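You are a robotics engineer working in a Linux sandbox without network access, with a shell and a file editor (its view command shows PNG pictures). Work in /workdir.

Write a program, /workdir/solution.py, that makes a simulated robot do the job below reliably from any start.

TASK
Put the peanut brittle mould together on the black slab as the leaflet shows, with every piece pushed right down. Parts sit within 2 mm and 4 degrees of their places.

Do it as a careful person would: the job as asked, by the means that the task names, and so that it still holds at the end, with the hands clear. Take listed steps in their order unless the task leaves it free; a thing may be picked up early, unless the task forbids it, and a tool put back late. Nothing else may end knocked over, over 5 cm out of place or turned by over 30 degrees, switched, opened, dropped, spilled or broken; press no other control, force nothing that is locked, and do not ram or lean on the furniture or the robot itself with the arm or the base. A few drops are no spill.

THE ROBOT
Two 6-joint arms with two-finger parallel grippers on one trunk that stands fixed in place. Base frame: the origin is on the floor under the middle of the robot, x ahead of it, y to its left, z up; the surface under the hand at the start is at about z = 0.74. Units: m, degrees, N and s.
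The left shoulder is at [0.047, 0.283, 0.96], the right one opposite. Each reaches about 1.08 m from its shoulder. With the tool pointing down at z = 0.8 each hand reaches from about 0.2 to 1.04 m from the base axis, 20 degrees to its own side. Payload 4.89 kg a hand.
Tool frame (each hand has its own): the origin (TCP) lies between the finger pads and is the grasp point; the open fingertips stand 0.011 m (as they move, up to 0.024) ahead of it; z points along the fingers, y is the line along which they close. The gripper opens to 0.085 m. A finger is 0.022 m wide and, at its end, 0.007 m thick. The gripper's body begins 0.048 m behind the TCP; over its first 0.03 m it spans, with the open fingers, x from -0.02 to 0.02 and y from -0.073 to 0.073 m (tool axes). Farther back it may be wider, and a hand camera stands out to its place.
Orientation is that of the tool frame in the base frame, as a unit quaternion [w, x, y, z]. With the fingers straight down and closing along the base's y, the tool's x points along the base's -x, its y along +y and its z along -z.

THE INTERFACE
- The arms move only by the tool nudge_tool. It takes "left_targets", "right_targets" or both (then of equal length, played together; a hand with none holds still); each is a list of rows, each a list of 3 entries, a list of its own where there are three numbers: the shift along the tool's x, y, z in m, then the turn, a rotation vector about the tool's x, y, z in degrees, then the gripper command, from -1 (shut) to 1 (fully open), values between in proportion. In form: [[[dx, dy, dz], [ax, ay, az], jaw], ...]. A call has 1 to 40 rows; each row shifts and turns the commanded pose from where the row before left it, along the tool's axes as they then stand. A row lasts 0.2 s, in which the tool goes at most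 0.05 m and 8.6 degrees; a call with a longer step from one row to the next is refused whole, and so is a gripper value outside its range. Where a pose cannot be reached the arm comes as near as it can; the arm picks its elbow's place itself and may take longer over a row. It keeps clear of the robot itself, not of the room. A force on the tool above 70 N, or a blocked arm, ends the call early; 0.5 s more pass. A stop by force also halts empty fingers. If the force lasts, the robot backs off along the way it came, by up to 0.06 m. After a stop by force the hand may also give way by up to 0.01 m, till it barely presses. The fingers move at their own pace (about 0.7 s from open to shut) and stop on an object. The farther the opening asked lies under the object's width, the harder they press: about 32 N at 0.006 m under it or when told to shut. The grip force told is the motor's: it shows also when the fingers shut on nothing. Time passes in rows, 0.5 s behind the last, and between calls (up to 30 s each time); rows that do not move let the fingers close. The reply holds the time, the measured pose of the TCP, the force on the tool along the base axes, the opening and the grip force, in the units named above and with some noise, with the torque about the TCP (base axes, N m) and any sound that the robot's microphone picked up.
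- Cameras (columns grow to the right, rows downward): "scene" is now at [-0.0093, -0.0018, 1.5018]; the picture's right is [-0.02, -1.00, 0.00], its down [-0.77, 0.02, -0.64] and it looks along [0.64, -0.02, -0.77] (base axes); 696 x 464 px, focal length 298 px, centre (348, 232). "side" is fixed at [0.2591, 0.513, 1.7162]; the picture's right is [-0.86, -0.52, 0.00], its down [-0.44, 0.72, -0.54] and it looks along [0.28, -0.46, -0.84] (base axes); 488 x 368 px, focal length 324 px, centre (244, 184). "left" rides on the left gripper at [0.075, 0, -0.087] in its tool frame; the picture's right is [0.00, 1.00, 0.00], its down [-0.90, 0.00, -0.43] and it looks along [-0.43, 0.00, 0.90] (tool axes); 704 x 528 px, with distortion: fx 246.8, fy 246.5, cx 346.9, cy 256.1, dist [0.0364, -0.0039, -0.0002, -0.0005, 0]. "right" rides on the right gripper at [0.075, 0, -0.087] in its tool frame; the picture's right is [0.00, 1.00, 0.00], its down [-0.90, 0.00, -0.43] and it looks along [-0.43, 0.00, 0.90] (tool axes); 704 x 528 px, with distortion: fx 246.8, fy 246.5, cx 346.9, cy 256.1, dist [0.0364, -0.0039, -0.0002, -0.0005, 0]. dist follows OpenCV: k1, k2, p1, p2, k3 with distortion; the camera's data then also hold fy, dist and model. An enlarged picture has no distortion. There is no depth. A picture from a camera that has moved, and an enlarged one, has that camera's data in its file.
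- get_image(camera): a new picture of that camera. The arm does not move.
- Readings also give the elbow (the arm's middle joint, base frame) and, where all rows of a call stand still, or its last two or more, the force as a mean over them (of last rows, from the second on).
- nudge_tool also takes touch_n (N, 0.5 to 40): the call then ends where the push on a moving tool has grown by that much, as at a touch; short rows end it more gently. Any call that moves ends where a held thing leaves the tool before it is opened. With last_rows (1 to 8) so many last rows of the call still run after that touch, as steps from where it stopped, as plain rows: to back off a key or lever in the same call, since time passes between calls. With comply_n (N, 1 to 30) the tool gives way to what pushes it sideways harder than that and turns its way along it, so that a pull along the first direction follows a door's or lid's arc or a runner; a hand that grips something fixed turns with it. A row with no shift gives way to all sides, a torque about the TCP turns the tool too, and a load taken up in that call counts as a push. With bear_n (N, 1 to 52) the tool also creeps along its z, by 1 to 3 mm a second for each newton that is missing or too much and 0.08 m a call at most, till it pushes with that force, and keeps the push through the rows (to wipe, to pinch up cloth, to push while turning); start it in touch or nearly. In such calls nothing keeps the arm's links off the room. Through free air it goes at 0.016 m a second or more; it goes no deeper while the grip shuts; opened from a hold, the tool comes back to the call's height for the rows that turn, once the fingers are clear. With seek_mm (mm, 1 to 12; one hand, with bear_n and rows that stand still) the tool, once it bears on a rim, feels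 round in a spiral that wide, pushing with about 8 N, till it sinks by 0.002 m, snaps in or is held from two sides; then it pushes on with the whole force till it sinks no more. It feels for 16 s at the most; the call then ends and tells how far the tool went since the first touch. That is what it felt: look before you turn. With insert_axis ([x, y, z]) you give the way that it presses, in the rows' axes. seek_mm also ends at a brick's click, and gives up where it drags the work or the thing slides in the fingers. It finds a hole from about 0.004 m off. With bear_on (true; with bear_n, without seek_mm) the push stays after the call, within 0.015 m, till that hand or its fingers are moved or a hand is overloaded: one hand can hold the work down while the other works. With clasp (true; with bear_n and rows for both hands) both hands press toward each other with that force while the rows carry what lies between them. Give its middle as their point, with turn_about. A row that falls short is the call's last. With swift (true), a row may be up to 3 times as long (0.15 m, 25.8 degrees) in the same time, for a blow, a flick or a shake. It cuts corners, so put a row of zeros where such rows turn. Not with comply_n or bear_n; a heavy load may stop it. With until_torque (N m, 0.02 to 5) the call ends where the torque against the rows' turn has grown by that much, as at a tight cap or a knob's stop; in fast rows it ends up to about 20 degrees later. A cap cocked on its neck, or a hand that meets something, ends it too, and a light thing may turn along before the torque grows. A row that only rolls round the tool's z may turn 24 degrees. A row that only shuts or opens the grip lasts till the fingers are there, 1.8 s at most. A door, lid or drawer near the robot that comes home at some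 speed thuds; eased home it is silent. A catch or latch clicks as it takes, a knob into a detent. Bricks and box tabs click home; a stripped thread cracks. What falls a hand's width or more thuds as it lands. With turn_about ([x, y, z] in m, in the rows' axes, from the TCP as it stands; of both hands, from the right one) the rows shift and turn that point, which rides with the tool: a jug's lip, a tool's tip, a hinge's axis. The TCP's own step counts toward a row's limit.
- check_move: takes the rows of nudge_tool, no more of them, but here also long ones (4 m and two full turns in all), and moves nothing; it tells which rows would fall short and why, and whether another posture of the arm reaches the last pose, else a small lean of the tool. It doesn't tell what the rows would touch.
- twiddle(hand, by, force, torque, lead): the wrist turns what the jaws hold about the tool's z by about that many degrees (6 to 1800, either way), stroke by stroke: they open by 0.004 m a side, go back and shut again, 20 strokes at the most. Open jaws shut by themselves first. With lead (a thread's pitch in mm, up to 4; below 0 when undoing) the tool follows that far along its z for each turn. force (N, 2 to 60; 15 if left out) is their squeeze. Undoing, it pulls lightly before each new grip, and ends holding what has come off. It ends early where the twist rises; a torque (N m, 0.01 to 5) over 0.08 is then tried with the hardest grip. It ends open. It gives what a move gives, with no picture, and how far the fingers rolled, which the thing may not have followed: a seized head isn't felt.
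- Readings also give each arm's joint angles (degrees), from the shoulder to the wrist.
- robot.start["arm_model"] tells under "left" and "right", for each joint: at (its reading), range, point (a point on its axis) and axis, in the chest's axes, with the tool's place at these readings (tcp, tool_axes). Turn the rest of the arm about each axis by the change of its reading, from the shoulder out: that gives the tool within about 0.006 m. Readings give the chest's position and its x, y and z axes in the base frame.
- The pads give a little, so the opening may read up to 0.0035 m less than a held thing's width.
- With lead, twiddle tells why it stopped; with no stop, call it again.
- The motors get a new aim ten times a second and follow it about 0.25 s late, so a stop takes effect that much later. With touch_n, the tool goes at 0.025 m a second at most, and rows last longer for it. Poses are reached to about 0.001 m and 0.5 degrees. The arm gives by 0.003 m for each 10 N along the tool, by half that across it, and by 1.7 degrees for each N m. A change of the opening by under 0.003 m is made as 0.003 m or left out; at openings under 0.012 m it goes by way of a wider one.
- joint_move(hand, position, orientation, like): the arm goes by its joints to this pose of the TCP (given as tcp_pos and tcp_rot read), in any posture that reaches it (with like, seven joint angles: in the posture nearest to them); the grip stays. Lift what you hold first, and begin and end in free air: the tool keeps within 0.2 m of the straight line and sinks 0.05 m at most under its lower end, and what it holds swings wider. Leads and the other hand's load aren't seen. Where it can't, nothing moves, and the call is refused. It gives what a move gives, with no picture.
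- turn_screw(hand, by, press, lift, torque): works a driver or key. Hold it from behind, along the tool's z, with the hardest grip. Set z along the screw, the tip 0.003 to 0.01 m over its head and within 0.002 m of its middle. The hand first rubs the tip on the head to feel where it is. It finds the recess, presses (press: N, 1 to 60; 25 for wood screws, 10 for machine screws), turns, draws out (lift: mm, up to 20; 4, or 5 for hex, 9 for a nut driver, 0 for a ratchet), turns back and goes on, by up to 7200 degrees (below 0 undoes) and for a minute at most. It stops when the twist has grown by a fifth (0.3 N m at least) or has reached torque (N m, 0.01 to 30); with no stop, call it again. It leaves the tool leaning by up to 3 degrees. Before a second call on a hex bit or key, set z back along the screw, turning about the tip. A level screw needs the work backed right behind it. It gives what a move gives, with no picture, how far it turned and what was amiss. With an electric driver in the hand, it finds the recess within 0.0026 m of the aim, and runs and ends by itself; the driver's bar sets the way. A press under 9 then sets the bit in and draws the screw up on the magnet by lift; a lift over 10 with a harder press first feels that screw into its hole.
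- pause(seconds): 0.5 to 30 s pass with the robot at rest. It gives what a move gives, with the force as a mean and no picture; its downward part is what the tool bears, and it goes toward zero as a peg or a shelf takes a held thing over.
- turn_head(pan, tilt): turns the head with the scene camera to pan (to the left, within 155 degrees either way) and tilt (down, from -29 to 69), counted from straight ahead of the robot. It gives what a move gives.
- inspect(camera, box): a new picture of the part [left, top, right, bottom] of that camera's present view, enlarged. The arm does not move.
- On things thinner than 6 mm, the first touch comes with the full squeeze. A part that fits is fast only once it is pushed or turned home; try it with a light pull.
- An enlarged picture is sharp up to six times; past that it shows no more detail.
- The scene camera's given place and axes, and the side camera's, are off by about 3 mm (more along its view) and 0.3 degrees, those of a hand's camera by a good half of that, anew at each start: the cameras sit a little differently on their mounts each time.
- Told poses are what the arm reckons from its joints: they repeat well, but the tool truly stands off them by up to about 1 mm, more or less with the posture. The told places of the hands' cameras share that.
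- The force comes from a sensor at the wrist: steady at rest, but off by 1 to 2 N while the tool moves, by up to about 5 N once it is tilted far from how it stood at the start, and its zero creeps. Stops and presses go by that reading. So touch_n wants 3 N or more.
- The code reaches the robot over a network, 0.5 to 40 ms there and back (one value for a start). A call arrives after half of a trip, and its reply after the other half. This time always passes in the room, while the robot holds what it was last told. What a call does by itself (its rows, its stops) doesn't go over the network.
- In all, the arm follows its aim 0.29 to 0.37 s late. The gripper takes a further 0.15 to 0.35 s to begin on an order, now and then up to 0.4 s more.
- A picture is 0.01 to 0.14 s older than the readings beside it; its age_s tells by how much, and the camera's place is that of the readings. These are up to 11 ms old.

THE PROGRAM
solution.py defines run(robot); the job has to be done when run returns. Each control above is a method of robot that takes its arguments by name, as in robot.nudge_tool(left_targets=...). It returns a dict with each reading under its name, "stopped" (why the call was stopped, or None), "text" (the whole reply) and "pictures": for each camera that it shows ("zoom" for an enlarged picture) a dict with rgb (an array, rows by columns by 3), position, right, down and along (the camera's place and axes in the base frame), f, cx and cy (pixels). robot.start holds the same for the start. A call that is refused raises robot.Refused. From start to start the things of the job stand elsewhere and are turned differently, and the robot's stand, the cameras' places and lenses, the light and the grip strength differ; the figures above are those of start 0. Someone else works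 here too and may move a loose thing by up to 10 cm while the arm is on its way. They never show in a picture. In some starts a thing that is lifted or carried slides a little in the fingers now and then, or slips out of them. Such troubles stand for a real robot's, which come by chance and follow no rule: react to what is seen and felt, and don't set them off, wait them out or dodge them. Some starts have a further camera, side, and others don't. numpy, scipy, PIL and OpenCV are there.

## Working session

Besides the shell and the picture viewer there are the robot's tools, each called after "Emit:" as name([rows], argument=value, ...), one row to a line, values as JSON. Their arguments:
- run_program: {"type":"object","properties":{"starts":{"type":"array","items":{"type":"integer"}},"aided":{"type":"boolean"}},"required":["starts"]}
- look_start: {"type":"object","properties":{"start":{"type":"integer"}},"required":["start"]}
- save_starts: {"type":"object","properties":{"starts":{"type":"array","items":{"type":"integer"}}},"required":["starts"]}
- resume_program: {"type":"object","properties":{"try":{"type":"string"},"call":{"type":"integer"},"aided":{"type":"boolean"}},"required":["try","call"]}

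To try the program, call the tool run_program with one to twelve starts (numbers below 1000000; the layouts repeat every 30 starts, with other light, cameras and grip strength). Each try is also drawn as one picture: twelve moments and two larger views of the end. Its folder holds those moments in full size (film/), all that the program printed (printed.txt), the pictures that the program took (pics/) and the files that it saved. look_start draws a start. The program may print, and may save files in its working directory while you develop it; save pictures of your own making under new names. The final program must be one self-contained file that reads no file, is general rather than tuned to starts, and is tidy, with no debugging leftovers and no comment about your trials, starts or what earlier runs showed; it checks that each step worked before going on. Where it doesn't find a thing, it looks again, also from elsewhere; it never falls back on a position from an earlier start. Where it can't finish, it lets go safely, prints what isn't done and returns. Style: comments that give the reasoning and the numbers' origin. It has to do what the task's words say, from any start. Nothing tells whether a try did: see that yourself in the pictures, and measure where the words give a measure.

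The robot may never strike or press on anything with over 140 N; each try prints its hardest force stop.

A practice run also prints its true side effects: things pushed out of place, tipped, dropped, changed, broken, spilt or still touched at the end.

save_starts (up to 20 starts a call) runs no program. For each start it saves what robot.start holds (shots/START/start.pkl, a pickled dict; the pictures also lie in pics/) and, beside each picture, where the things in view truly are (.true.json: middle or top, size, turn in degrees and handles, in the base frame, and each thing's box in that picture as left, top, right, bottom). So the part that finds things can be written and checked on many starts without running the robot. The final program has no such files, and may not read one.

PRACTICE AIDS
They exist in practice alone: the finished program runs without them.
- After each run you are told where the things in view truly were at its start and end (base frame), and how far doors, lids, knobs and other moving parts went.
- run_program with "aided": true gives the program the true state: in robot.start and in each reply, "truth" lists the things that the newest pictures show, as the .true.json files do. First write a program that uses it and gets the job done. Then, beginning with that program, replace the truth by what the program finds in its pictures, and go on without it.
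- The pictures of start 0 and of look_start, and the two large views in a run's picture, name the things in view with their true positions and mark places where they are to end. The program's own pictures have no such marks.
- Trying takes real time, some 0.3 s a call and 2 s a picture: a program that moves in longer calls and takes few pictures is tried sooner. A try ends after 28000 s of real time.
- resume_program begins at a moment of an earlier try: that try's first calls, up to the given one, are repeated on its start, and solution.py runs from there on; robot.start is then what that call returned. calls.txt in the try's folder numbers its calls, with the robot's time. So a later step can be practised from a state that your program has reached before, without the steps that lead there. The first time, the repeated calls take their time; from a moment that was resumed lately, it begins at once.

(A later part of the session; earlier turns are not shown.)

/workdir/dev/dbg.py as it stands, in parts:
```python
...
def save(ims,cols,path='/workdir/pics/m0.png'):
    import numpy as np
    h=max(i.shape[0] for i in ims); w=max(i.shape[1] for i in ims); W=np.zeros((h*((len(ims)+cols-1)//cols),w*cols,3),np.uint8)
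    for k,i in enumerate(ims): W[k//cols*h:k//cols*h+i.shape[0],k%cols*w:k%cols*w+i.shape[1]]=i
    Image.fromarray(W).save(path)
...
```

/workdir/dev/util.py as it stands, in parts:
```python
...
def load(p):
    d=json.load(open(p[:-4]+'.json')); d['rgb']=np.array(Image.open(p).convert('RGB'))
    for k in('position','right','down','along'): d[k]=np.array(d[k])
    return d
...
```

```bash
cd /workdir; cat dev/src/g_job.py | sed -n 331,700p
```

```text
        piece.T = inverse(to_told) @ hand.pose @ hand.grip
        log('   line up: arm', ((apply(to_told, piece.centre) - piece.centre) / MM).round(2), turn_of(to_told[:3, :3]).round(2), 'met', round(met, 2)) or setattr(self, 'before', piece.T)
        if piece.shape is RAIL:  # its grooves show how far it has slid; glints in steel slots do not
            slide(piece, [view], 6 * MM)
        fit_held(piece, view)
        if piece.shape is not RAIL and end < 0.1:
            slide_to_end(piece, view)
        log('      in hand', (apply(inverse(self.before), piece.centre) / MM).round(2), turn_of((inverse(self.before) @ piece.T)[:3, :3]).round(2), np.round(support(piece, [view]), 2))
        along, across = support(piece, [view])  # a rail's grooves give 0.4 and more, if on the right side
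        if met < 0.4 or along < 0.3 or (piece.shape is RAIL and across < 0.2):
            raise Trouble(f"the {piece.shape.name} or its seat does not show as it should", self.slab.centre)
        hand.grip = inverse(hand.pose) @ to_told @ piece.T
        if abs(hand.grip[0, 3]) > OFF_MIDDLE[piece.shape] + 2.5 * MM:  # handovers will mend that
            raise Trouble(f"the {piece.shape.name} is held too far from its middle")
        return to_told @ target @ inverse(hand.grip)

    def enter(self, hand, rim):
        """From the pose `rim`, where the piece would stand on its guides, work it 2.5 mm into them.

        Its height would not tell that it is in, since it turns in the fingers if one end is
        blocked; only the load does.  A blocked piece is swayed sideways under that light load, and
        moved toward the end that is in.  Returns the shift that takes off the side load, or None.
        """
        for _ in range(2):  # the second move makes up for the arm's friction
            hand.move(shifted(rim, 2 * MM * Z), step=4 * MM, rest=3)
        unloaded, steps = hand.load, []
        hand.shift(Z * (rim[2, 3] - 2.5 * MM - hand.pose[2, 3]), rest=4)
        for count in range(len(SEARCH) + 2):
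            force, torque = hand.load - unloaded
            # How much more the camera's end bears than the other one, in N.
            lever = hand.grip[:3, 3] + HEIGHT / 2 * Z
            uneven = (torque - np.cross(lever, force))[1] / hand.held.shape.half[0]
            log('   enter', ((inverse(rim) @ hand.pose)[:3, 3] / MM).round(1), force.round(1), round(uneven, 1), true_held(self, hand))
            aside = GIVE * force * (1, 1, 0)
            if 0.4 * abs(uneven) - force[2] < 2.3:  # just over the force sensor's error of 2 N
                return aside
            # The way is chosen once, since friction spoils that reading after a step along the piece.
            if not steps and (count or abs(uneven) > -0.5 * force[2]):
                steps = [-np.sign(uneven) * step for step in SEARCH]
            along, width = steps.pop(0) if steps else 0, 3 if count else 2
            hand.play([hand.pose @ pose(aside + np.array([along, width * part, 0]) * MM) for part in SWAY], rest=4)
        return None

    def comes_free(self, hand, rim):
        """Raise a piece off its guides.  The fits grip from 3 mm on; if a rail comes along, go back."""
        low = hand.pose
        hand.shift(Z * (rim[2, 3] + 0.01 - low[2, 3]), step=3 * MM)  # the pins are twice as long
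        if hand.feel(low[:3, :3] @ (0.01, 0.01, 0), 5):
            hand.move(low, step=3 * MM)
            return False
        return True

    def push_down(self, hand, down):
        """Push in one stroke; pushed slowly, a piece sticks at each end in turn and tips the rails."""
        # The 4 mm beyond the seat make some 13 N in the arm's give; at 18 N it would slide in the fingers.
        z, start = down[2, 3], pose((*down[:2, 3], hand.pose[2, 3]), hand.pose[:3, :3])
        hand.play([shifted(start, Z * (z - 4 * MM - start[2, 3]) * part) for part in (0.5, 1)], rest=1)
        for width in (3, 5, 7) if hand.held.shape is LONG else (2, 3, 4):  # the arm yields more to its lever
            log('   pushed to', round((hand.pose[2, 3] - z) / MM, 1), hand.readings[hand.side + '_wrist_force'], true_held(self, hand))
            if hand.pose[2, 3] < z + 3 * MM:
                break
            # One end still stands on a rim.  Rows count from the commanded pose, so the push stays.
            eased = [hand.pose @ pose(np.array([0, width * part, -3]) * MM) for part in SWAY]
            hand.play(eased + [hand.pose], rest=2)

    def insert(self, hand, seat):
        """Feel the held piece into its guides, push it down and let go of it."""
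        piece, down = hand.held, self.line_up(hand, seat)
        # First it is stood beside its guides.  That squares it in the fingers and tells its height.
        beside = down @ pose(seat.beside - seat.rim * Z)
        if hand.move(at_height(beside, hand.pose[2, 3]), step=5 * MM, touch_n=6):
            raise Trouble(f"the {piece.shape.name} hangs too low in the fingers", self.slab.centre)
        hand.move(shifted(beside, 8 * MM * Z), step=4 * MM, touch_n=6)
        landed = hand.feel(Z * (beside[2, 3] - 9 * MM - hand.pose[2, 3]), 9, MM)
        log('   landed', ((inverse(down) @ hand.pose)[:3, 3] / MM).round(1), turn_of((inverse(down) @ hand.pose)[:3, :3]).round(2), true_held(self, hand))
        if landed:
            down = pose((*down[:2, 3], hand.pose[2, 3] - seat.rim), hand.pose[:3, :3])
            hand.shift(2 * MM * Z)
        # A long divider has two fits to find, one at a time: beside the walls' slots its notches are
        # felt onto the walls, then beside its notches its plain edge is felt into the slots.
        for offset in (seat.beside * Y, seat.beside * X) if piece.shape is LONG else (0 * X,):
            rim = down @ pose(offset - seat.rim * Z)
            if offset[0]:  # it is lifted for the way across, so as not to drag the walls along
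                hand.shift(5 * MM * Z)
                if hand.move(shifted(rim, 2.5 * MM * Z), step=2 * MM, touch_n=6):
                    log('   a wall has come along')
                    break  # a wall sticks in its notch already
            aside = self.enter(hand, rim) if landed else None
            if aside is None and landed and self.comes_free(hand, rim):
                raise Trouble(f"the {piece.shape.name} does not go in", self.slab.centre)
            felt = (inverse(down) @ hand.pose)[:3, 3] * (1, 1, 0) + (0 if aside is None else aside)
            down = down @ pose(felt * (offset == 0))
            if aside is None:
                break  # it has found its way in by itself, and sticks
        if piece.shape is LONG:
            hand.move(at_height(down, hand.pose[2, 3]), step=4 * MM, rest=2)
            log('   astride', ((inverse(down) @ hand.pose)[:3, 3] / MM).round(1), hand.readings[hand.side + '_wrist_force'], true_held(self, hand))
        self.push_down(hand, down)
        piece.T, hand.held = self.target(seat), None
        self.seated[seat] = piece
        hand.set_opening(hand.gap + 0.013)
        hand.shift(0.045 * Z)

    # ----------------------------------------------------------------------------- pressing down

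    def poise(self, hand, seat, along, height):
        """Take the shut fingertips over a piece, square across it; returns the TCP's z on its top."""
        place = self.slab.T @ seat.T
        tip = apply(place, (along, 0, HEIGHT / 2 + fingertip(0)))
        yaw = wrap(heading(place[:3, 1]) + 45 * hand.outward, 180) - 45 * hand.outward  # camera not inward
        hand.opening = 0
        self.travel(hand, *(pose(tip + height * Z, pointing(yaw + more)) for more in (0, 180, 90, -90)), rest=3)
        if hand.gap > 1.5 * MM:
            hand.set_opening(0)
        return tip[2]

    def press(self, hand, seat, along=0.0, start=0.035):
        """Touch a piece lightly, then press it, till that no longer moves it.

        Returns how far it stands above its place at the first and at the last light touch.
        """
        top = self.poise(hand, seat, along, start)

        def sink(force, step):
            hand.feel(Z * (top - 6 * MM - force * 0.3 * MM - hand.pose[2, 3]), force, step)
            return hand.pose[2, 3] - top

        heights = []
        for force in (25, 40, 40):
            heights.append(sink(4, MM))
            pressed = sink(force, 1.5 * MM)
            log('   pressed', SEATS.index(seat), round(heights[-1] / MM, 1), round(pressed / MM, 1))
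            hand.shift(max(heights[-1] - pressed, 0.012) * Z)
            if max(heights[-1] - pressed, pressed) < FLUSH:
                break
        return heights[0], heights[-1]

    def press_home(self, hand, seat):
        """Press on the middle, and if that is not enough near both ends; True if it is right down."""
        _, proud = self.press(hand, seat)
        if PROUD < proud < HEIGHT - 4 * MM:  # any higher, and it is not in its guides
            reach = seat.shape.half[0] - 0.032  # clear of the pieces that cross it
            proud = np.mean([self.press(hand, seat, along)[1] for along in (reach, -reach)])
        return abs(proud) < PROUD

    def hold_flat(self, hand, seat):
        """Bear on a piece, on the near end of a long one; the push stays till the hand is moved."""
        place, along = (self.slab.T @ seat.T)[:3, :3], {RAIL: 0.12, LONG: WALL_X}.get(seat.shape, 0)
        top = self.poise(hand, seat, along * hand.outward * np.sign(place[1, 0]), 0.012)
        # Straight down, but for 3 N outward, against the way that a rail tips.
        wanted = hand.load[0] + place @ (0, 3, 0) @ hand.pose[:3, :3]
        if not hand.feel(-0.02 * Z, 5, MM) or abs(hand.pose[2, 3] - top) > 6 * MM:
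            raise Trouble(f"the {seat.shape.name} is not where it should be", self.slab.centre)
        log('   hold', SEATS.index(seat), hand.side, end=' ') or setattr(self, 'before', hand.pose)
        aside = np.zeros(3)
        for _ in range(3):  # a push makes the arm bend sideways too
            hand.play([hand.pose @ pose(aside)], rest=5, bear_n=45, bear_on=True)
            aside = GIVE * (hand.load[0] - wanted) * (1, 1, 0)
            if np.linalg.norm(aside) < MM:
                break
        log('sank', round((self.before - hand.pose)[2, 3] / MM, 1), (hand.load[0] - wanted).round(1), _)

    def level(self, seats):
        """Press pieces down while the other hand holds first one rail flat, then the other.

        A piece sticks in a rail's groove, so pushing it down can leave that rail tipped on its
        pins, by up to 4 degrees.  With the rail held flat the piece's middle then stands 5 mm high.
        """
        for hand in self.inmost_first():
            self.travel(hand, pose((*self.slab.centre[:2] + (-0.02, 0.14 * hand.outward), TABLE_Z + 0.11), DOWN))
        own = {hand: [seat for seat in seats if self.hand_for(apply(self.slab.T, seat.T[:3, 3]) - MM * Y) is hand]
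               for hand in self.hands}
        turns, calm = [(hand, rail) for hand in self.hands if own[hand] for rail in SEATS[:2]], 0
        for hand, rail in turns * 4:
            self.hold_flat(self.other(hand), rail)
            firsts, lasts = np.transpose([self.press(hand, seat, start=0.014) for seat in own[hand]])
            self.other(hand).shift(RELEASE * Z)
            # Whatever has moved may have upset the rest, so all other turns have to follow it in peace.
            calm = 0 if max(lasts) > PROUD else 1 if max(firsts - lasts) > FLUSH else calm + 1
            if calm == len(turns):
                return
        raise Trouble("the pieces do not stay down", self.slab.centre)

    # --------------------------------------------------------------------------------- the whole

    def prepare(self):
        self.spot_slab()
        for hand in self.hands:
            if not hand.calibrate():
                self.park(hand)  # there the next try has another background
                raise Trouble(f"the {hand.side} camera does not show the fingers")
        self.find_slab(self.left)
        self.find_room()
        self.find_slab(self.right)
        for side, shapes in ((-1, (WALL, SHORT)), (1, (RAIL, LONG))):
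            place = self.slab.centre + (0.02, 0.36 * side, 0)
            self.last_seen.update(dict.fromkeys(shapes, place))
            self.survey(place, (0.2, 0.23))
        self.prepared = True

    def install(self, seat):
        hand = next((hand for hand in self.hands if hand.held), None) or self.pick(seat)
        if hand is None:
            return
        while not ready_for_seat(hand.held.shape, hand.grip):
            hand = self.hand_over(hand)
        if hand.held.shape is not seat.shape or not self.reaches(hand, seat):
            self.put_away(hand)  # an earlier piece has come out again, or it is for the other hand
            return
        self.park(self.other(hand))
        self.insert(hand, seat)
        if not self.press_home(hand, seat):
            del self.seated[seat]
            raise Trouble(f"the {seat.shape.name} is not right down", self.slab.centre)
        if seat.shape is WALL or not self.next_seat():
            self.level([other for other in self.seated if other.bearer is RAIL])
            self.park(self.other(hand))
        view = self.view(hand, self.slab.centre + (-0.02, 0, 0.27), self.slab.centre + 0.02 * Z, (0.11, 0.16))
        if self.check_mould([view]):
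            raise Trouble("the mould is not as it should be", self.slab.centre)

    def put_away(self, hand):
        self.set_down(hand)
        self.loose.append(hand.held)
        hand.held = None
        self.back_off(hand)

    def back_off(self, hand):
        if hand.pose[2, 3] < TABLE_Z + 0.2:
            hand.set_opening(min(max(hand.gap + 0.012 * (hand.opening == 0), hand.opening), FULL_GAP))
            hand.retreat(-0.07 * hand.pose[:3, 2])

    def mend_mould(self):
        """Look at the mould from three sides; what looks off is pressed, and given up if it feels off."""
        hand = self.hand_for(self.slab.centre)
        self.find_slab(hand)
        views = self.survey(self.slab.centre, (0.15, 0.19))
        for seat in self.check_mould(views):
            self.seated[seat].T = self.slab.T @ seat.T
            if not self.press_home(hand, seat):
                del self.seated[seat]
                self.last_seen[seat.shape] = self.slab.centre
        for seat, piece in itertools.product(SEATS, list(self.loose)):
            if seat in self.seated or piece.shape is not seat.shape:
                continue
            aside, above = self.misfit(piece, seat)
            if aside < 3.5 * MM and above < 0.022 and self.press_home(hand, seat):  # it stood in its guides
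                self.loose.remove(piece)
                self.seated[seat], piece.T = piece, self.slab.T @ seat.T

    def recover(self, where):
        """Get the hands clear, and look again at the place of a trouble."""
        for hand in sorted(self.hands, key=lambda hand: bool(hand.held)):
            if hand.held:
                self.lift(hand)
            else:
                self.back_off(hand)
        for hand in self.inmost_first():
            self.park(hand)
        holder = next((hand for hand in self.hands if hand.held), None)
        if holder:
            piece = holder.held
            piece.setbacks += 1
            if piece.setbacks > 2 or not (where is None or ready_for_seat(piece.shape, holder.grip)):
                self.put_away(holder)  # it may sit in the fingers other than thought, so it is found anew
                self.loose.remove(piece)
                self.last_seen[piece.shape], holder = piece.centre, None
            elif where is not None:
                self.set_down(holder)
                self.lift(holder)
        if where is None:
            return
        if np.linalg.norm((where - self.slab.centre)[:2]) < 0.1:
            self.mend_mould()
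        elif not holder:
            self.survey(where)

    def next_seat(self):
        return next((seat for seat in SEATS if seat not in self.seated), None)

    def assemble(self):
        """Work through the seats; a trouble is met by a new look and a new try, twenty times in a row."""
        trouble, tries, most = None, 0, 0
        while tries < 20:
            try:
                if not self.prepared:
                    self.prepare()
                elif trouble:
                    self.recover(getattr(trouble, "where", None))
                trouble = None
                if self.next_seat():
                    self.install(self.next_seat())
                if len(self.seated) > most:
                    tries, most = -1, len(self.seated)
                if not self.next_seat():
                    self.mend_mould()
                if not self.next_seat():
                    return None
            except (Trouble, self.robot.Refused) as caught:
                log('TROUBLE', caught)
                trouble = caught
                if getattr(trouble, "where", None) is not None and self.prepared and self.next_seat():
                    self.last_seen[self.next_seat().shape] = trouble.where
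            tries += 1
        return trouble or Trouble("a piece does not stay in its seat")

    def withdraw(self):
        """Lay down what is still held and take the hands away."""
        for hand in sorted(self.hands, key=lambda hand: bool(hand.held)):
            with contextlib.suppress(Trouble, self.robot.Refused):
                if hand.held:
                    self.lift(hand)
                    self.put_away(hand)
            try:
                if hand.held:  # it could not be taken to a free place, so it is lowered where it is
                    hand.feel(Z * (TABLE_Z - 5 * MM - hand.held.corners[:, 2].min()), 5)
                    hand.held = None
                self.back_off(hand)
                if self.slab:
                    self.park(hand)
            except (Trouble, self.robot.Refused) as trouble:
                print(f"The {hand.side} hand could not withdraw: {trouble}")


def run(robot):
    job = Job(robot)
    trouble = job.assemble()
    job.withdraw()
    if trouble:
        print(f"Not done, since {trouble}.  Not in the mould:",
              ", ".join(seat.shape.name for seat in SEATS if seat not in job.seated) or "nothing")
```

```bash
cd /workdir; cat > dev/piclist.py <<'E'
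import sys,glob,json,os
d=sys.argv[1]; t0=float(sys.argv[2]); t1=float(sys.argv[3])
calls=[l.split() for l in open(d+'/calls.txt')]
ins=[c for c in calls if c[3] in('inspect','get_image')]
pics=sorted(p for p in glob.glob(d+'/pics/*.png') if not os.path.basename(p).startswith('000'))
print(len(ins),len(pics))
for c,p in zip(ins,pics):
    if t0<=float(c[1])<=t1:
        j=json.load(open(p[:-4]+'.json'))
        print(c[0],c[1],os.path.basename(p),[round(x,3) for x in j['position']])
E
python3 dev/piclist.py runs/070_start252 400 1500; cat dev/mont.py
```

```text
157 157
176 401.9 213_zoom.png [0.617, 0.135, 1.021]
179 409.3 216_zoom.png [0.605, -0.33, 0.994]
181 412.2 219_zoom.png [0.604, -0.323, 0.909]
187 425.6 225_zoom.png [0.586, 0.019, 0.926]
278 658.6 324_zoom.png [0.622, 0.134, 1.018]
281 665.9 328_zoom.png [0.54, 0.363, 0.987]
283 668.9 330_zoom.png [0.543, 0.362, 0.908]
289 681.9 336_zoom.png [0.654, 0.226, 0.924]
311 726.7 359_zoom.png [0.619, 0.134, 1.019]
313 729.7 361_zoom.png [0.544, 0.396, 0.99]
315 732.7 363_zoom.png [0.542, 0.399, 0.904]
321 745.6 370_zoom.png [0.611, 0.222, 0.924]
372 868.2 423_zoom.png [0.535, 0.073, 1.158]
374 870.0 425_zoom.png [0.521, 0.122, 1.101]
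376 872.5 428_zoom.png [0.663, 0.063, 1.101]
378 874.0 430_zoom.png [0.614, 0.133, 1.115]
380 880.3 432_zoom.png [0.612, 0.246, 0.999]
382 883.2 434_zoom.png [0.611, 0.243, 0.916]
392 905.0 444_zoom.png [0.535, 0.074, 1.155]
394 906.7 446_zoom.png [0.553, 0.058, 1.101]
396 909.1 448_zoom.png [0.662, 0.073, 1.111]
398 911.6 450_zoom.png [0.562, 0.181, 1.106]
432 1007.4 486_zoom.png [0.621, 0.035, 1.137]
434 1008.8 488_zoom.png [0.625, 0.086, 1.145]
436 1011.1 490_zoom.png [0.508, 0.16, 1.137]
438 1017.8 492_zoom.png [0.612, 0.238, 1.01]
440 1020.7 495_zoom.png [0.624, 0.242, 0.928]
445 1031.6 500_zoom.png [0.53, 0.069, 1.159]
447 1034.1 502_zoom.png [0.665, 0.059, 1.106]
449 1036.4 504_zoom.png [0.591, 0.161, 1.109]
451 1038.7 506_zoom.png [0.527, 0.088, 1.101]
453 1045.0 508_zoom.png [0.656, 0.249, 0.999]
455 1047.9 510_zoom.png [0.652, 0.243, 0.915]
465 1070.7 520_zoom.png [0.533, 0.069, 1.158]
467 1073.2 522_zoom.png [0.647, 0.076, 1.115]
469 1075.7 525_zoom.png [0.541, 0.192, 1.102]
471 1078.2 527_zoom.png [0.582, 0.045, 1.101]
481 1107.5 537_zoom.png [0.636, 0.038, 1.013]
483 1110.4 539_zoom.png [0.634, 0.035, 0.928]
501 1153.1 558_zoom.png [0.531, 0.069, 1.159]
503 1155.7 560_zoom.png [0.615, 0.125, 1.114]
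505 1157.2 562_zoom.png [0.517, 0.126, 1.102]
507 1159.7 564_zoom.png [0.652, 0.057, 1.1]
509 1166.0 566_zoom.png [0.603, 0.24, 1.007]
511 1168.9 568_zoom.png [0.602, 0.237, 0.923]
521 1191.6 578_zoom.png [0.534, 0.07, 1.158]
523 1194.1 580_zoom.png [0.569, 0.184, 1.106]
525 1196.4 583_zoom.png [0.547, 0.062, 1.101]
527 1198.8 585_zoom.png [0.661, 0.065, 1.111]
529 1206.6 587_zoom.png [0.668, 0.042, 1.013]
531 1209.6 589_zoom.png [0.669, 0.037, 0.928]
549 1253.0 607_zoom.png [0.531, 0.069, 1.157]
551 1255.5 609_zoom.png [0.523, 0.165, 1.102]
553 1258.0 611_zoom.png [0.615, 0.042, 1.101]
555 1259.6 614_zoom.png [0.638, 0.104, 1.114]
557 1266.2 616_zoom.png [0.642, 0.244, 1.007]
559 1269.1 618_zoom.png [0.643, 0.241, 0.923]
569 1291.7 628_zoom.png [0.533, 0.07, 1.156]
571 1293.4 630_zoom.png [0.523, 0.095, 1.102]
573 1295.7 632_zoom.png [0.66, 0.054, 1.106]
575 1298.1 634_zoom.png [0.599, 0.16, 1.109]
577 1304.7 636_zoom.png [0.627, 0.025, 1.014]
579 1307.6 638_zoom.png [0.628, 0.025, 0.928]
589 1330.0 649_zoom.png [0.531, 0.069, 1.157]
591 1331.7 651_zoom.png [0.576, 0.046, 1.101]
593 1333.2 653_zoom.png [0.648, 0.069, 1.115]
595 1335.7 655_zoom.png [0.547, 0.197, 1.101]
597 1342.5 657_zoom.png [0.602, 0.226, 1.017]
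599 1345.4 659_zoom.png [0.602, 0.232, 0.932]
609 1367.3 669_zoom.png [0.531, 0.069, 1.157]
611 1369.8 671_zoom.png [0.646, 0.052, 1.101]
613 1371.4 673_zoom.png [0.62, 0.122, 1.115]
615 1373.7 675_zoom.png [0.517, 0.132, 1.102]
629 1418.1 690_zoom.png [0.68, 0.243, 1.016]
634 1428.4 695_zoom.png [0.531, 0.069, 1.155]
636 1431.0 697_zoom.png [0.659, 0.057, 1.111]
638 1433.3 699_zoom.png [0.571, 0.157, 1.111]
640 1434.8 701_zoom.png [0.541, 0.069, 1.101]
642 1442.2 703_zoom.png [0.653, 0.238, 1.01]
644 1445.1 705_zoom.png [0.651, 0.237, 0.925]
654 1467.6 715_zoom.png [0.53, 0.069, 1.158]
656 1470.1 717_zoom.png [0.641, 0.097, 1.115]
658 1472.4 720_zoom.png [0.526, 0.171, 1.102]
660 1474.9 722_zoom.png [0.608, 0.041, 1.101]
663 1485.2 725_zoom.png [0.547, 0.213, 1.009]
665 1488.1 727_zoom.png [0.566, 0.22, 0.931]
import sys
from PIL import Image
out=sys.argv[1]; cols=int(sys.argv[2]); sc=float(sys.argv[3]); fs=sys.argv[4:]
ims=[Image.open(f).convert('RGB') for f in fs]
ims=[i.resize((int(i.width*sc),int(i.height*sc)),Image.LANCZOS) for i in ims]
w=max(i.width for i in ims); h=max(i.height for i in ims)
W=Image.new('RGB',(w*cols,h*((len(ims)+cols-1)//cols)))
for k,i in enumerate(ims): W.paste(i,((k%cols)*w,(k//cols)*h))
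W.save(out)
```

```bash
cd /workdir; cat dev/src/f_job.py
```

```text
# ------------------------------------------------------------------------------------ the table

HIGH = TABLE_Z + 0.33      # a TCP at this height passes over the leaflet, which is 0.265 tall
CARRY_Z = TABLE_Z + 0.065  # a carried piece's lowest point: 19 mm over the mould, and a short fall


class Seat:
    """A piece's place on the slab.

    `bearer` is the kind of piece whose notches take its two ends, and `rim` the height at which it
    meets its guides.  It stands on them if it is `beside` its place: in mm, along and across.
    """

    def __init__(self, shape, x, y, yaw, bearer, rim, beside):
        self.shape, self.bearer, self.rim, self.beside = shape, bearer, rim, np.array([*beside, 0]) * MM
        self.T = pose((x, y, SLAB.half[2] + HEIGHT / 2), turn(Z * yaw))


# The leaflet's order.  A rail's grooves are on its +y side, so these yaws turn them inward.
SEATS = ([Seat(RAIL, 0, side * PIN_Y, yaw, None, PIN_HEIGHT, (7, 0)) for side, yaw in ((1, 180), (-1, 0))]
         + [Seat(WALL, x, 0, 90, RAIL, HEIGHT, (0, 6)) for x in (-WALL_X, WALL_X)]
         + [Seat(LONG, 0, y, 0, WALL, HEIGHT, (6, 7)) for y in (LONG_Y, -LONG_Y)]
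         + [Seat(SHORT, x, 0, 90, RAIL, HEIGHT, (0, 6)) for x in SHORT_XS])


def twins(shape):
    """The turns after which a piece looks the same."""
    return np.eye(4), pose(R=turn((Y if shape is RAIL else Z) * 180))


def patch(centre, half):
    """The corners of a level rectangle, to frame a picture."""
    return centre + CORNERS[::2] * (*half, 0)


class Workplace:
    """What is known to be on the table, how to move among it and how to look at it."""

    def __init__(self, robot):
        self.robot, self.readings = robot, dict(robot.start)
        self.left, self.right = self.hands = [Hand(robot, side, self.readings) for side in ("left", "right")]
        self.room, self.leaflet = [TABLE], []
        self.slab, self.boards, self.loose, self.seated = None, {}, [], {}
        self.surveys = 0

    def other(self, hand):
        return self.right if hand is self.left else self.left

    def hand_for(self, point):
        """The hand on that side of the slab, unless it is full."""
        hand = self.left if point[1] > self.slab.centre[1] else self.right
        return self.other(hand) if hand.held else hand

    def inmost_first(self):
        """The hands in the order in which they can go back to their own sides."""
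        return sorted(self.hands, key=lambda hand: (hand.pose[1, 3] - self.slab.centre[1]) * hand.outward)

    def bodies(self, but=None):
        return [body for body in (self.slab, *self.boards.values(), *self.loose, *self.seated.values())
                if body is not but]

    def obstacles(self, but=None):
        return self.room + self.leaflet + placed(self.slab.T, PINS) + boxes_of(self.bodies(but))

    def missing(self, shape):
        at_hand = [*self.loose, *self.seated.values(), *(hand.held for hand in self.hands if hand.held)]
        return sum(seat.shape is shape for seat in SEATS) - sum(body.shape is shape for body in at_hand)

    # ------------------------------------------------------------------------------------ moving

    def route(self, hand, goal):
        """The first of some ever higher and wider ways to the goal that touches nothing."""
        start, moving, other = hand.pose, hand.boxes(), self.other(hand)
        fixed = self.obstacles() + placed(other.pose, other.boxes())
        rooms = [clearance(placed(T, moving), fixed) for T in (start, goal)]
        if rooms[1] < 0:
            return None
        ways = [[goal]]
        for z in (TABLE_Z + 0.12, TABLE_Z + 0.2, HIGH):
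            up, over = (shifted(T, Z * max(z - T[2, 3], 0)) for T in (start, goal))
            ways += [[up, goal], [over, goal], [up, over, goal],
                     [up, shifted(up, -0.07 * X), shifted(over, -0.07 * X), over, goal]]
        for goals in ways:
            way = hand.plan(goals, 0.03 if hand.held else 0.045)
            if way and all(clearance(placed(T, moving), fixed, 0.012) > min(0.011, *rooms) - MM for T in way[0]):
                return way[0]
        return None

    def travel(self, hand, *goals, rest=0):
        """Go to the first of these poses that can be reached; the arm needs two rows to come to rest."""
        for goal in goals:
            way = hand.plan([goal]) and self.route(hand, goal)
            if way:
                stopped = hand.play(way, rest)
                if stopped:
                    raise Trouble(f"the {hand.side} arm has met something: {stopped}", hand.pose[:3, 3])
                if gap_between(hand.pose, goal)[0] > 0.01:
                    raise Trouble(f"the {hand.side} arm fell short of {goal[:3, 3].round(2)}")
                return
        raise Trouble(f"no way for the {hand.side} arm to {goals[0][:3, 3].round(2)}")

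    def park(self, hand):
        """Out of the other hand's way; a piece is kept low, in case it falls."""
        place = np.array([0.42, self.slab.centre[1] + (0.36 if hand is self.left else -0.5),
                          TABLE_Z + 0.12 if hand.held else HIGH])
        if np.linalg.norm(hand.pose[:3, 3] - place) > 0.05:
            self.travel(hand, *(pose(place - hand.outward * less * Y, DOWN) for less in (0, 0.04)))

    def reaches(self, hand, seat):
        """Whether the hand gets to a seat, with room to spare for lining up."""
        place = apply(self.slab.T, seat.T[:3, 3]) + (0.02, -0.045 * hand.outward, 0.08)
        return bool(hand.plan([pose(place, DOWN)], 0.08))

    # ----------------------------------------------------------------------------------- looking

    def view(self, hand, eye, target, half):
        """Look at a patch of the table from `eye`, or from nearer the arm's home if need be."""
        hand.opening = FULL_GAP
        home = unit(np.array([0.5, 0.2 * hand.outward, HIGH + 0.1]) - eye)
        self.travel(hand, *(hand.aimed(eye + home * by, target) for by in np.arange(0, 0.25, 0.03)), rest=2)
        return hand.look(patch(target, half), self.leaflet)

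    def spot_slab(self):
        """Roughly, with the head's camera; with the head turned if the first picture won't do."""
        picture = self.readings["pictures"].get("scene")
        grippers = [(hand.pose @ T, half + 0.008) for hand in self.hands for T, half in gripper_boxes(hand.gap)]
        in_reach = (0.65, 0), (0.35, 0.5)  # middle and half size of the part of the table that the arms reach
        for pan in (0, 20, -20, None):
            self.slab = picture and find_plate(View(picture, hidden_by=grippers), SLAB, blackness, *in_reach)
            if self.slab:
                return
            if pan is None:
                raise Trouble("the slab is nowhere to be seen")
            self.robot.turn_head(pan=pan, tilt=50)
            picture = self.robot.get_image(camera="scene")["pictures"]["scene"]

    def follow_slab(self, guesses, views, reach):
        """Measure the slab from the guess that suits the views best; what is on it has gone along."""
        def measured(guess):
            slab = Body(SLAB, guess)
            mould = [Body(body.shape, guess @ inverse(self.slab.T) @ body.T) for body in self.seated.values()]
            fit([(slab, ON_TABLE)], views, [*self.boards.values(), *self.loose, *mould], reach)
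            for body in mould:
                body.T = slab.T @ inverse(guess) @ body.T
            return sum(sum(support(body, views, mould)) for body in [slab, *mould]), slab, mould

        _, self.slab, mould = max(map(measured, guesses), key=lambda result: result[0])
        for body, moved in zip(self.seated.values(), mould):
            body.T = moved.T

    def find_slab(self, hand):
        """From a wide view above it, which also shows the camera's colour cast: the slab is grey."""
        self.park(self.other(hand))
        hand.opening = FULL_GAP
        self.travel(hand, pose((*self.slab.centre[:2] + (-0.03, 0.06 * hand.outward), HIGH), DOWN), rest=2)
        view = hand.look(hidden_by=self.leaflet)
        found = find_plate(view, SLAB, blackness, self.slab.centre[:2], (0.3, 0.3)) or self.slab
        # An end wall cuts 40 mm off the black patch, so its middle may be off by that much.
        guesses = [self.slab.T] + [found.T @ pose(by * X) for by in (0, -0.02, 0.02, -0.04, 0.04)]
        self.follow_slab(guesses, [view], 15 * MM)
        log('slab', show(self.slab), np.round(support(self.slab, [view], self.bodies()), 2))
        if min(support(self.slab, [view], self.bodies())) < 0.25:
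            raise Trouble("the slab is not to be seen", self.slab.centre)
        if not self.seated:
            top = TABLE_Z + 2 * SLAB.half[2]
            colours, valid, _ = view.overhead(top, self.slab.centre[:2], (0.06, 0.06), 2 * MM)
            grey = np.median(colours[valid], axis=0) * hand.cast
            hand.cast = grey / grey.mean()

    def table_end(self, over, start, axis, length, half_width):
        """Where the free table ends, seen from `over` or from beside that; places count from the slab."""
        for aside in (0, 0.05, 0.1):
            self.travel(self.left, pose((*self.slab.centre[:2] + over - (0, aside), HIGH), DOWN), rest=2)
            end = free_table(self.left.look(), self.slab.centre[:2] + start, axis, length, half_width)
            if end is not None:
                return end
        raise Trouble("it does not show where the free table ends")

    def find_room(self):
        """What the arms have to keep off: the leaflet behind the slab and the wall left of the table."""
        front = self.table_end((-0.03, 0.06), (0.125, 0), 0, 0.2, 0.1)
        self.leaflet = [box((front + 0.1, self.slab.centre[1], TABLE_Z + 0.135), (0.105, 0.27, 0.135))]
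        edge = self.table_end((-0.08, 0.28), (-0.1, 0.47), 1, 0.4, 0.15)
        self.room = [TABLE, box((0.6, edge + 0.11, 1), (2, 0.1, 1))]
        self.left.chain.y_limit = edge - 0.046  # the wrist's housing, and 4 mm for the error in the edge
        log('room', round(front - self.slab.centre[0], 3), round(edge - self.slab.centre[1], 3))

    def find_boards(self, views, centre, settled):
        """The two boards are much alike, so where both shapes claim one place the better fit wins."""
        guesses = [find_plate(views[0], shape, yellowness, centre[:2], (0.3, 0.3))
                   for shape in (RAIL_BOARD, DIVIDER_BOARD) if shape not in settled]
        for board in filter(None, guesses):
            fit([(board, ON_TABLE)], views, reach=12 * MM)
            board.merit = min(support(board, views))
            log('board', show(board), np.round(support(board, views), 2))
            rivals = [other for other in self.boards.values()
                      if other.shape is not board.shape and np.linalg.norm(other.centre - board.centre) < 0.15]
            if board.merit > max([0.42] + [other.merit for other in rivals]):
                kept = [other for other in self.boards.values() if other not in rivals]
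                self.boards = {other.shape: other for other in [*kept, board]}

    def survey(self, place, half=(0.19, 0.21)):
        """Bring up to date what lies loose in a patch of the table.  Returns the views."""
        centre, hand = np.array([*place[:2], TABLE_Z + 0.02]), self.hand_for(place)
        self.park(self.other(hand))
        # From a triangle, as any straight edge lies well across two of its sides; a new one each time.
        self.surveys += 1
        views = [self.view(hand, centre + 1.8 * half[1] * (turn(Z * angle) @ (0.26, 0, 1) - 0.1 * X), centre, half)
                 for angle in 47 * self.surveys + np.array([0, 120, 240])]
        keep('survey', views, self)

        def in_patch(body):
            return np.all(np.abs(body.centre - centre)[:2] < np.array(half) - 0.04)

        self.find_boards(views, centre, [shape for shape, board in self.boards.items()
                                         if not in_patch(board) or min(support(board, views, self.bodies())) > 0.4])
        for piece in [piece for piece in self.loose if in_patch(piece)]:
            fit([(piece, SURVEYED)], views, self.bodies())
            piece.merit = merit(piece, views, self.bodies())
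            if piece.merit < LIKELY:
                log('   gone', show(piece), round(piece.merit, 1))
                self.loose.remove(piece)
        for piece in find_pieces(views, [shape for shape in OFF_MIDDLE if self.missing(shape) > 0], self.bodies()):
            log('   found', show(piece), round(piece.merit, 1))
            self.loose.append(piece)
        for piece in sorted(self.loose, key=lambda piece: piece.merit):
            if self.missing(piece.shape) < 0:
                self.loose.remove(piece)
        return views

    def search(self, shape, near):
        """Survey one patch after the other for missing pieces; not for long while others are at hand."""
        # The boards, the slab, the gaps between them and the table round about.
        offsets = ((0.02, 0.36), (0.02, -0.36), (0, 0), (0, 0.18), (0, -0.18),
                   (-0.18, 0.18), (-0.18, -0.18), (0, -0.6))
        places = [self.slab.centre + (dx, dy, 0) for dx, dy in offsets]
        for count, place in enumerate([near, *sorted(places, key=lambda place: np.linalg.norm(place - near))]):
            if not self.missing(shape) or (count > 1 and any(piece.shape is shape for piece in self.loose)):
                return
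            self.survey(place)

    # ------------------------------------------------------------------------ checking the mould

    def misfit(self, piece, seat):
        """How far a piece's corners are off their places in the seat, sideways and upward."""
        ideal = CORNERS * piece.shape.half
        offs = [apply(inverse(self.slab.T @ seat.T) @ piece.T @ twin, ideal) - ideal for twin in twins(piece.shape)]
        off = min(offs, key=np.linalg.norm)
        return np.abs(off[:, :2]).max(), off[:, 2].max()

    def shows(self, body, views):
        """Whether the views have its edges, as far as nothing hides them."""
        return (edge_responses(body, views, self.bodies())[0] - 0.25).sum() >= 0

    def check_mould(self, views):
        """Measure the mould anew; returns the seats that look empty or whose pieces are off."""
        keep('mould', views, self)
        self.follow_slab([self.slab.T], views, 6 * MM)
        for seat, body in self.seated.items():
            body.T = self.slab.T @ seat.T
        fit([(self.slab, UNMOVED)] + [(body, SEATED) for body in self.seated.values()], views, self.bodies(),
            3 * MM, [(view, ARM_ERROR) for view in views])
        log('mould', np.round(support(self.slab, views, self.bodies()), 2), *['%s(%.1f %.1f|%.2f)' % (b.shape.name[0], *np.array(self.misfit(b, s)) / MM, support(b, views, self.bodies())[0]) for s, b in self.seated.items()])
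        return [seat for seat, body in self.seated.items()
                if not self.shows(body, views) or self.misfit(body, seat)[0] > 2.8 * MM]
```

```bash
cd /workdir; P=runs/070_start252/pics; python3 -c "
from PIL import Image
for n in (324,336,359,370,423,425): print(Image.open('$P/%d_zoom.png'%n).size)"; python3 dev/mont.py /tmp/m.png 3 0.8 $P/324_zoom.png $P/336_zoom.png $P/359_zoom.png $P/370_zoom.png $P/425_zoom.png $P/428_zoom.png; sed -n 186,372p runs/070_start252/calls.txt | awk '{printf "%s:%s%s ", $1,$2,($4=="nudge_tool"?"":"*"$4)}'
```

```text
(704, 525)
(704, 525)
(704, 525)
(704, 525)
(704, 525)
(704, 525)
186:425.6 187:425.6*inspect 188:427.5 189:429.4 190:432.8 191:433.7 192:435.3 193:436.8 194:438.4 195:439.7 196:441.4 197:443.2 198:447.5 199:455.5 200:458.1 201:459.0 202:462.6 203:465.7 204:468.2 205:472.0 206:473.8 207:475.7 208:477.5 209:482.5 210:486.3 211:488.7 212:489.5 213:491.4 214:494.1 215:497.8 216:499.6 217:501.5 218:503.3 219:504.8 220:508.9 221:511.2 222:512.1 223:513.9 224:519.1 225:522.9 226:524.7 227:526.6 228:531.8 229:535.6 230:538.4 231:539.2 232:541.1 233:543.8 234:547.3 235:549.1 236:551.0 237:552.8 238:554.3 239:557.6 240:560.8 241:561.7 242:564.9 243:568.0 244:568.8 245:569.7 246:571.6 247:576.7 248:580.8 249:582.6 250:584.5 251:586.4 252:591.5 253:595.4 254:597.7 255:598.6 256:600.4 257:603.1 258:607.0 259:608.8 260:610.7 261:612.5 262:614.0 263:618.0 264:620.4 265:621.2 266:623.1 267:628.3 268:632.2 269:634.0 270:635.9 271:641.0 272:645.1 273:647.6 274:648.5 275:650.3 276:653.6 277:658.5 278:658.6*inspect 279:662.8 280:665.9 281:665.9*inspect 282:668.8 283:668.9*inspect 284:669.8 285:673.9 286:675.3 287:678.0 288:681.9 289:681.9*inspect 290:684.0 291:685.9 292:689.0 293:689.9 294:691.5 295:693.0 296:694.6 297:695.5 298:697.7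 299:699.2 300:700.6 301:702.3 302:703.7 303:705.0 304:706.7 305:708.5 306:712.8 307:720.8 308:723.5 309:724.4 310:726.6 311:726.7*inspect 312:729.7 313:729.7*inspect 314:732.7 315:732.7*inspect 316:733.6 317:737.6 318:739.1 319:741.8 320:745.6 321:745.6*inspect 322:747.8 323:749.9 324:753.1 325:754.0 326:755.6 327:757.1 328:758.7 329:759.6 330:761.8 331:763.3 332:764.8 333:766.4 334:767.9 335:769.1 336:770.8 337:772.6 338:776.9 339:783.7 340:786.2 341:787.0 342:790.3 343:793.7 344:794.5 345:797.9 346:801.2 347:802.0 348:804.5 349:810.1 350:812.7 351:813.6 352:817.0 353:820.5 354:821.4 355:824.6 356:828.1 357:828.9 358:831.6 359:839.4 360:841.9 361:842.7 362:846.2 363:849.5 364:850.4 365:853.7 366:857.1 367:858.0 368:859.2 369:861.3 370:864.4 371:868.2 372:868.2*inspect 
```

View /tmp/m.png

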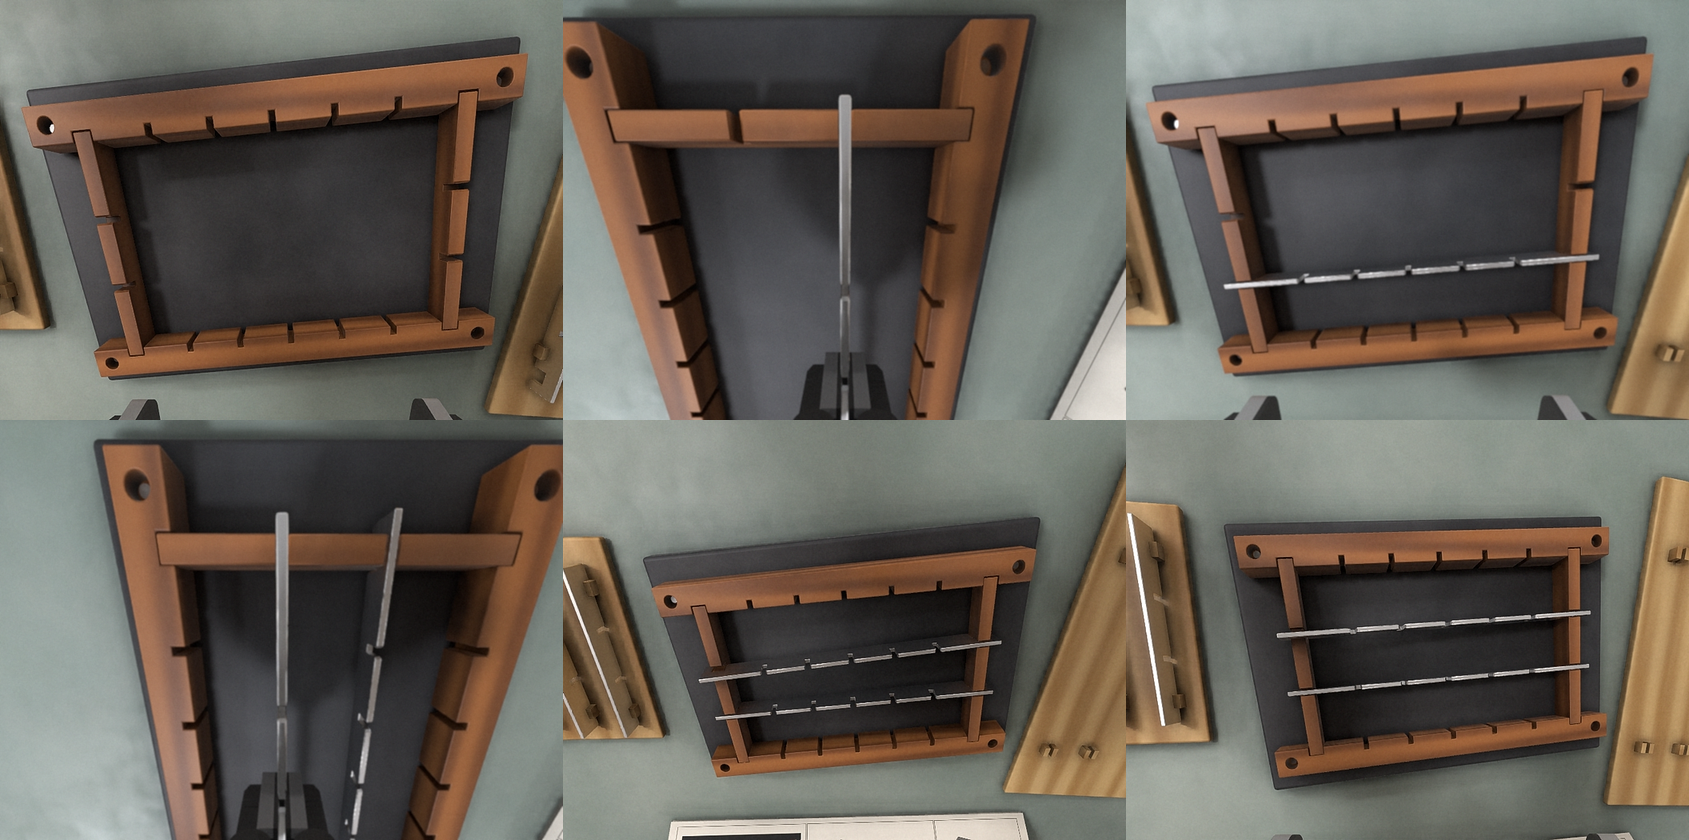

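```bash
cd /workdir; P=runs/070_start252/pics; python3 - <<'E'
from PIL import Image
P='/workdir/runs/070_start252/pics/'
a=Image.open(P+'425_zoom.png');b=Image.open(P+'428_zoom.png');c=Image.open(P+'430_zoom.png')
W=Image.new('RGB',(1680,1000))
W.paste(a.crop((140,240,280,400)).resize((420,480),Image.LANCZOS),(0,0))
W.paste(a.crop((450,220,590,380)).resize((420,480),Image.LANCZOS),(420,0))
W.paste(b.crop((150,220,290,380)).resize((420,480),Image.LANCZOS),(840,0))
W.paste(b.crop((480,190,620,350)).resize((420,480),Image.LANCZOS),(1260,0))
W.paste(Image.open(P+'432_zoom.png'),(0,480))
W.paste(Image.open(P+'434_zoom.png'),(840,480))
W.save('/tmp/m.png')
E
python3 dev/mont.py /tmp/m2.png 4 0.6 $P/446_zoom.png $P/448_zoom.png $P/486_zoom.png $P/490_zoom.png $P/495_zoom.png $P/502_zoom.png $P/510_zoom.png $P/522_zoom.png $P/539_zoom.png $P/560_zoom.png $P/568_zoom.png $P/580_zoom.png
```

```text
(no output)
```

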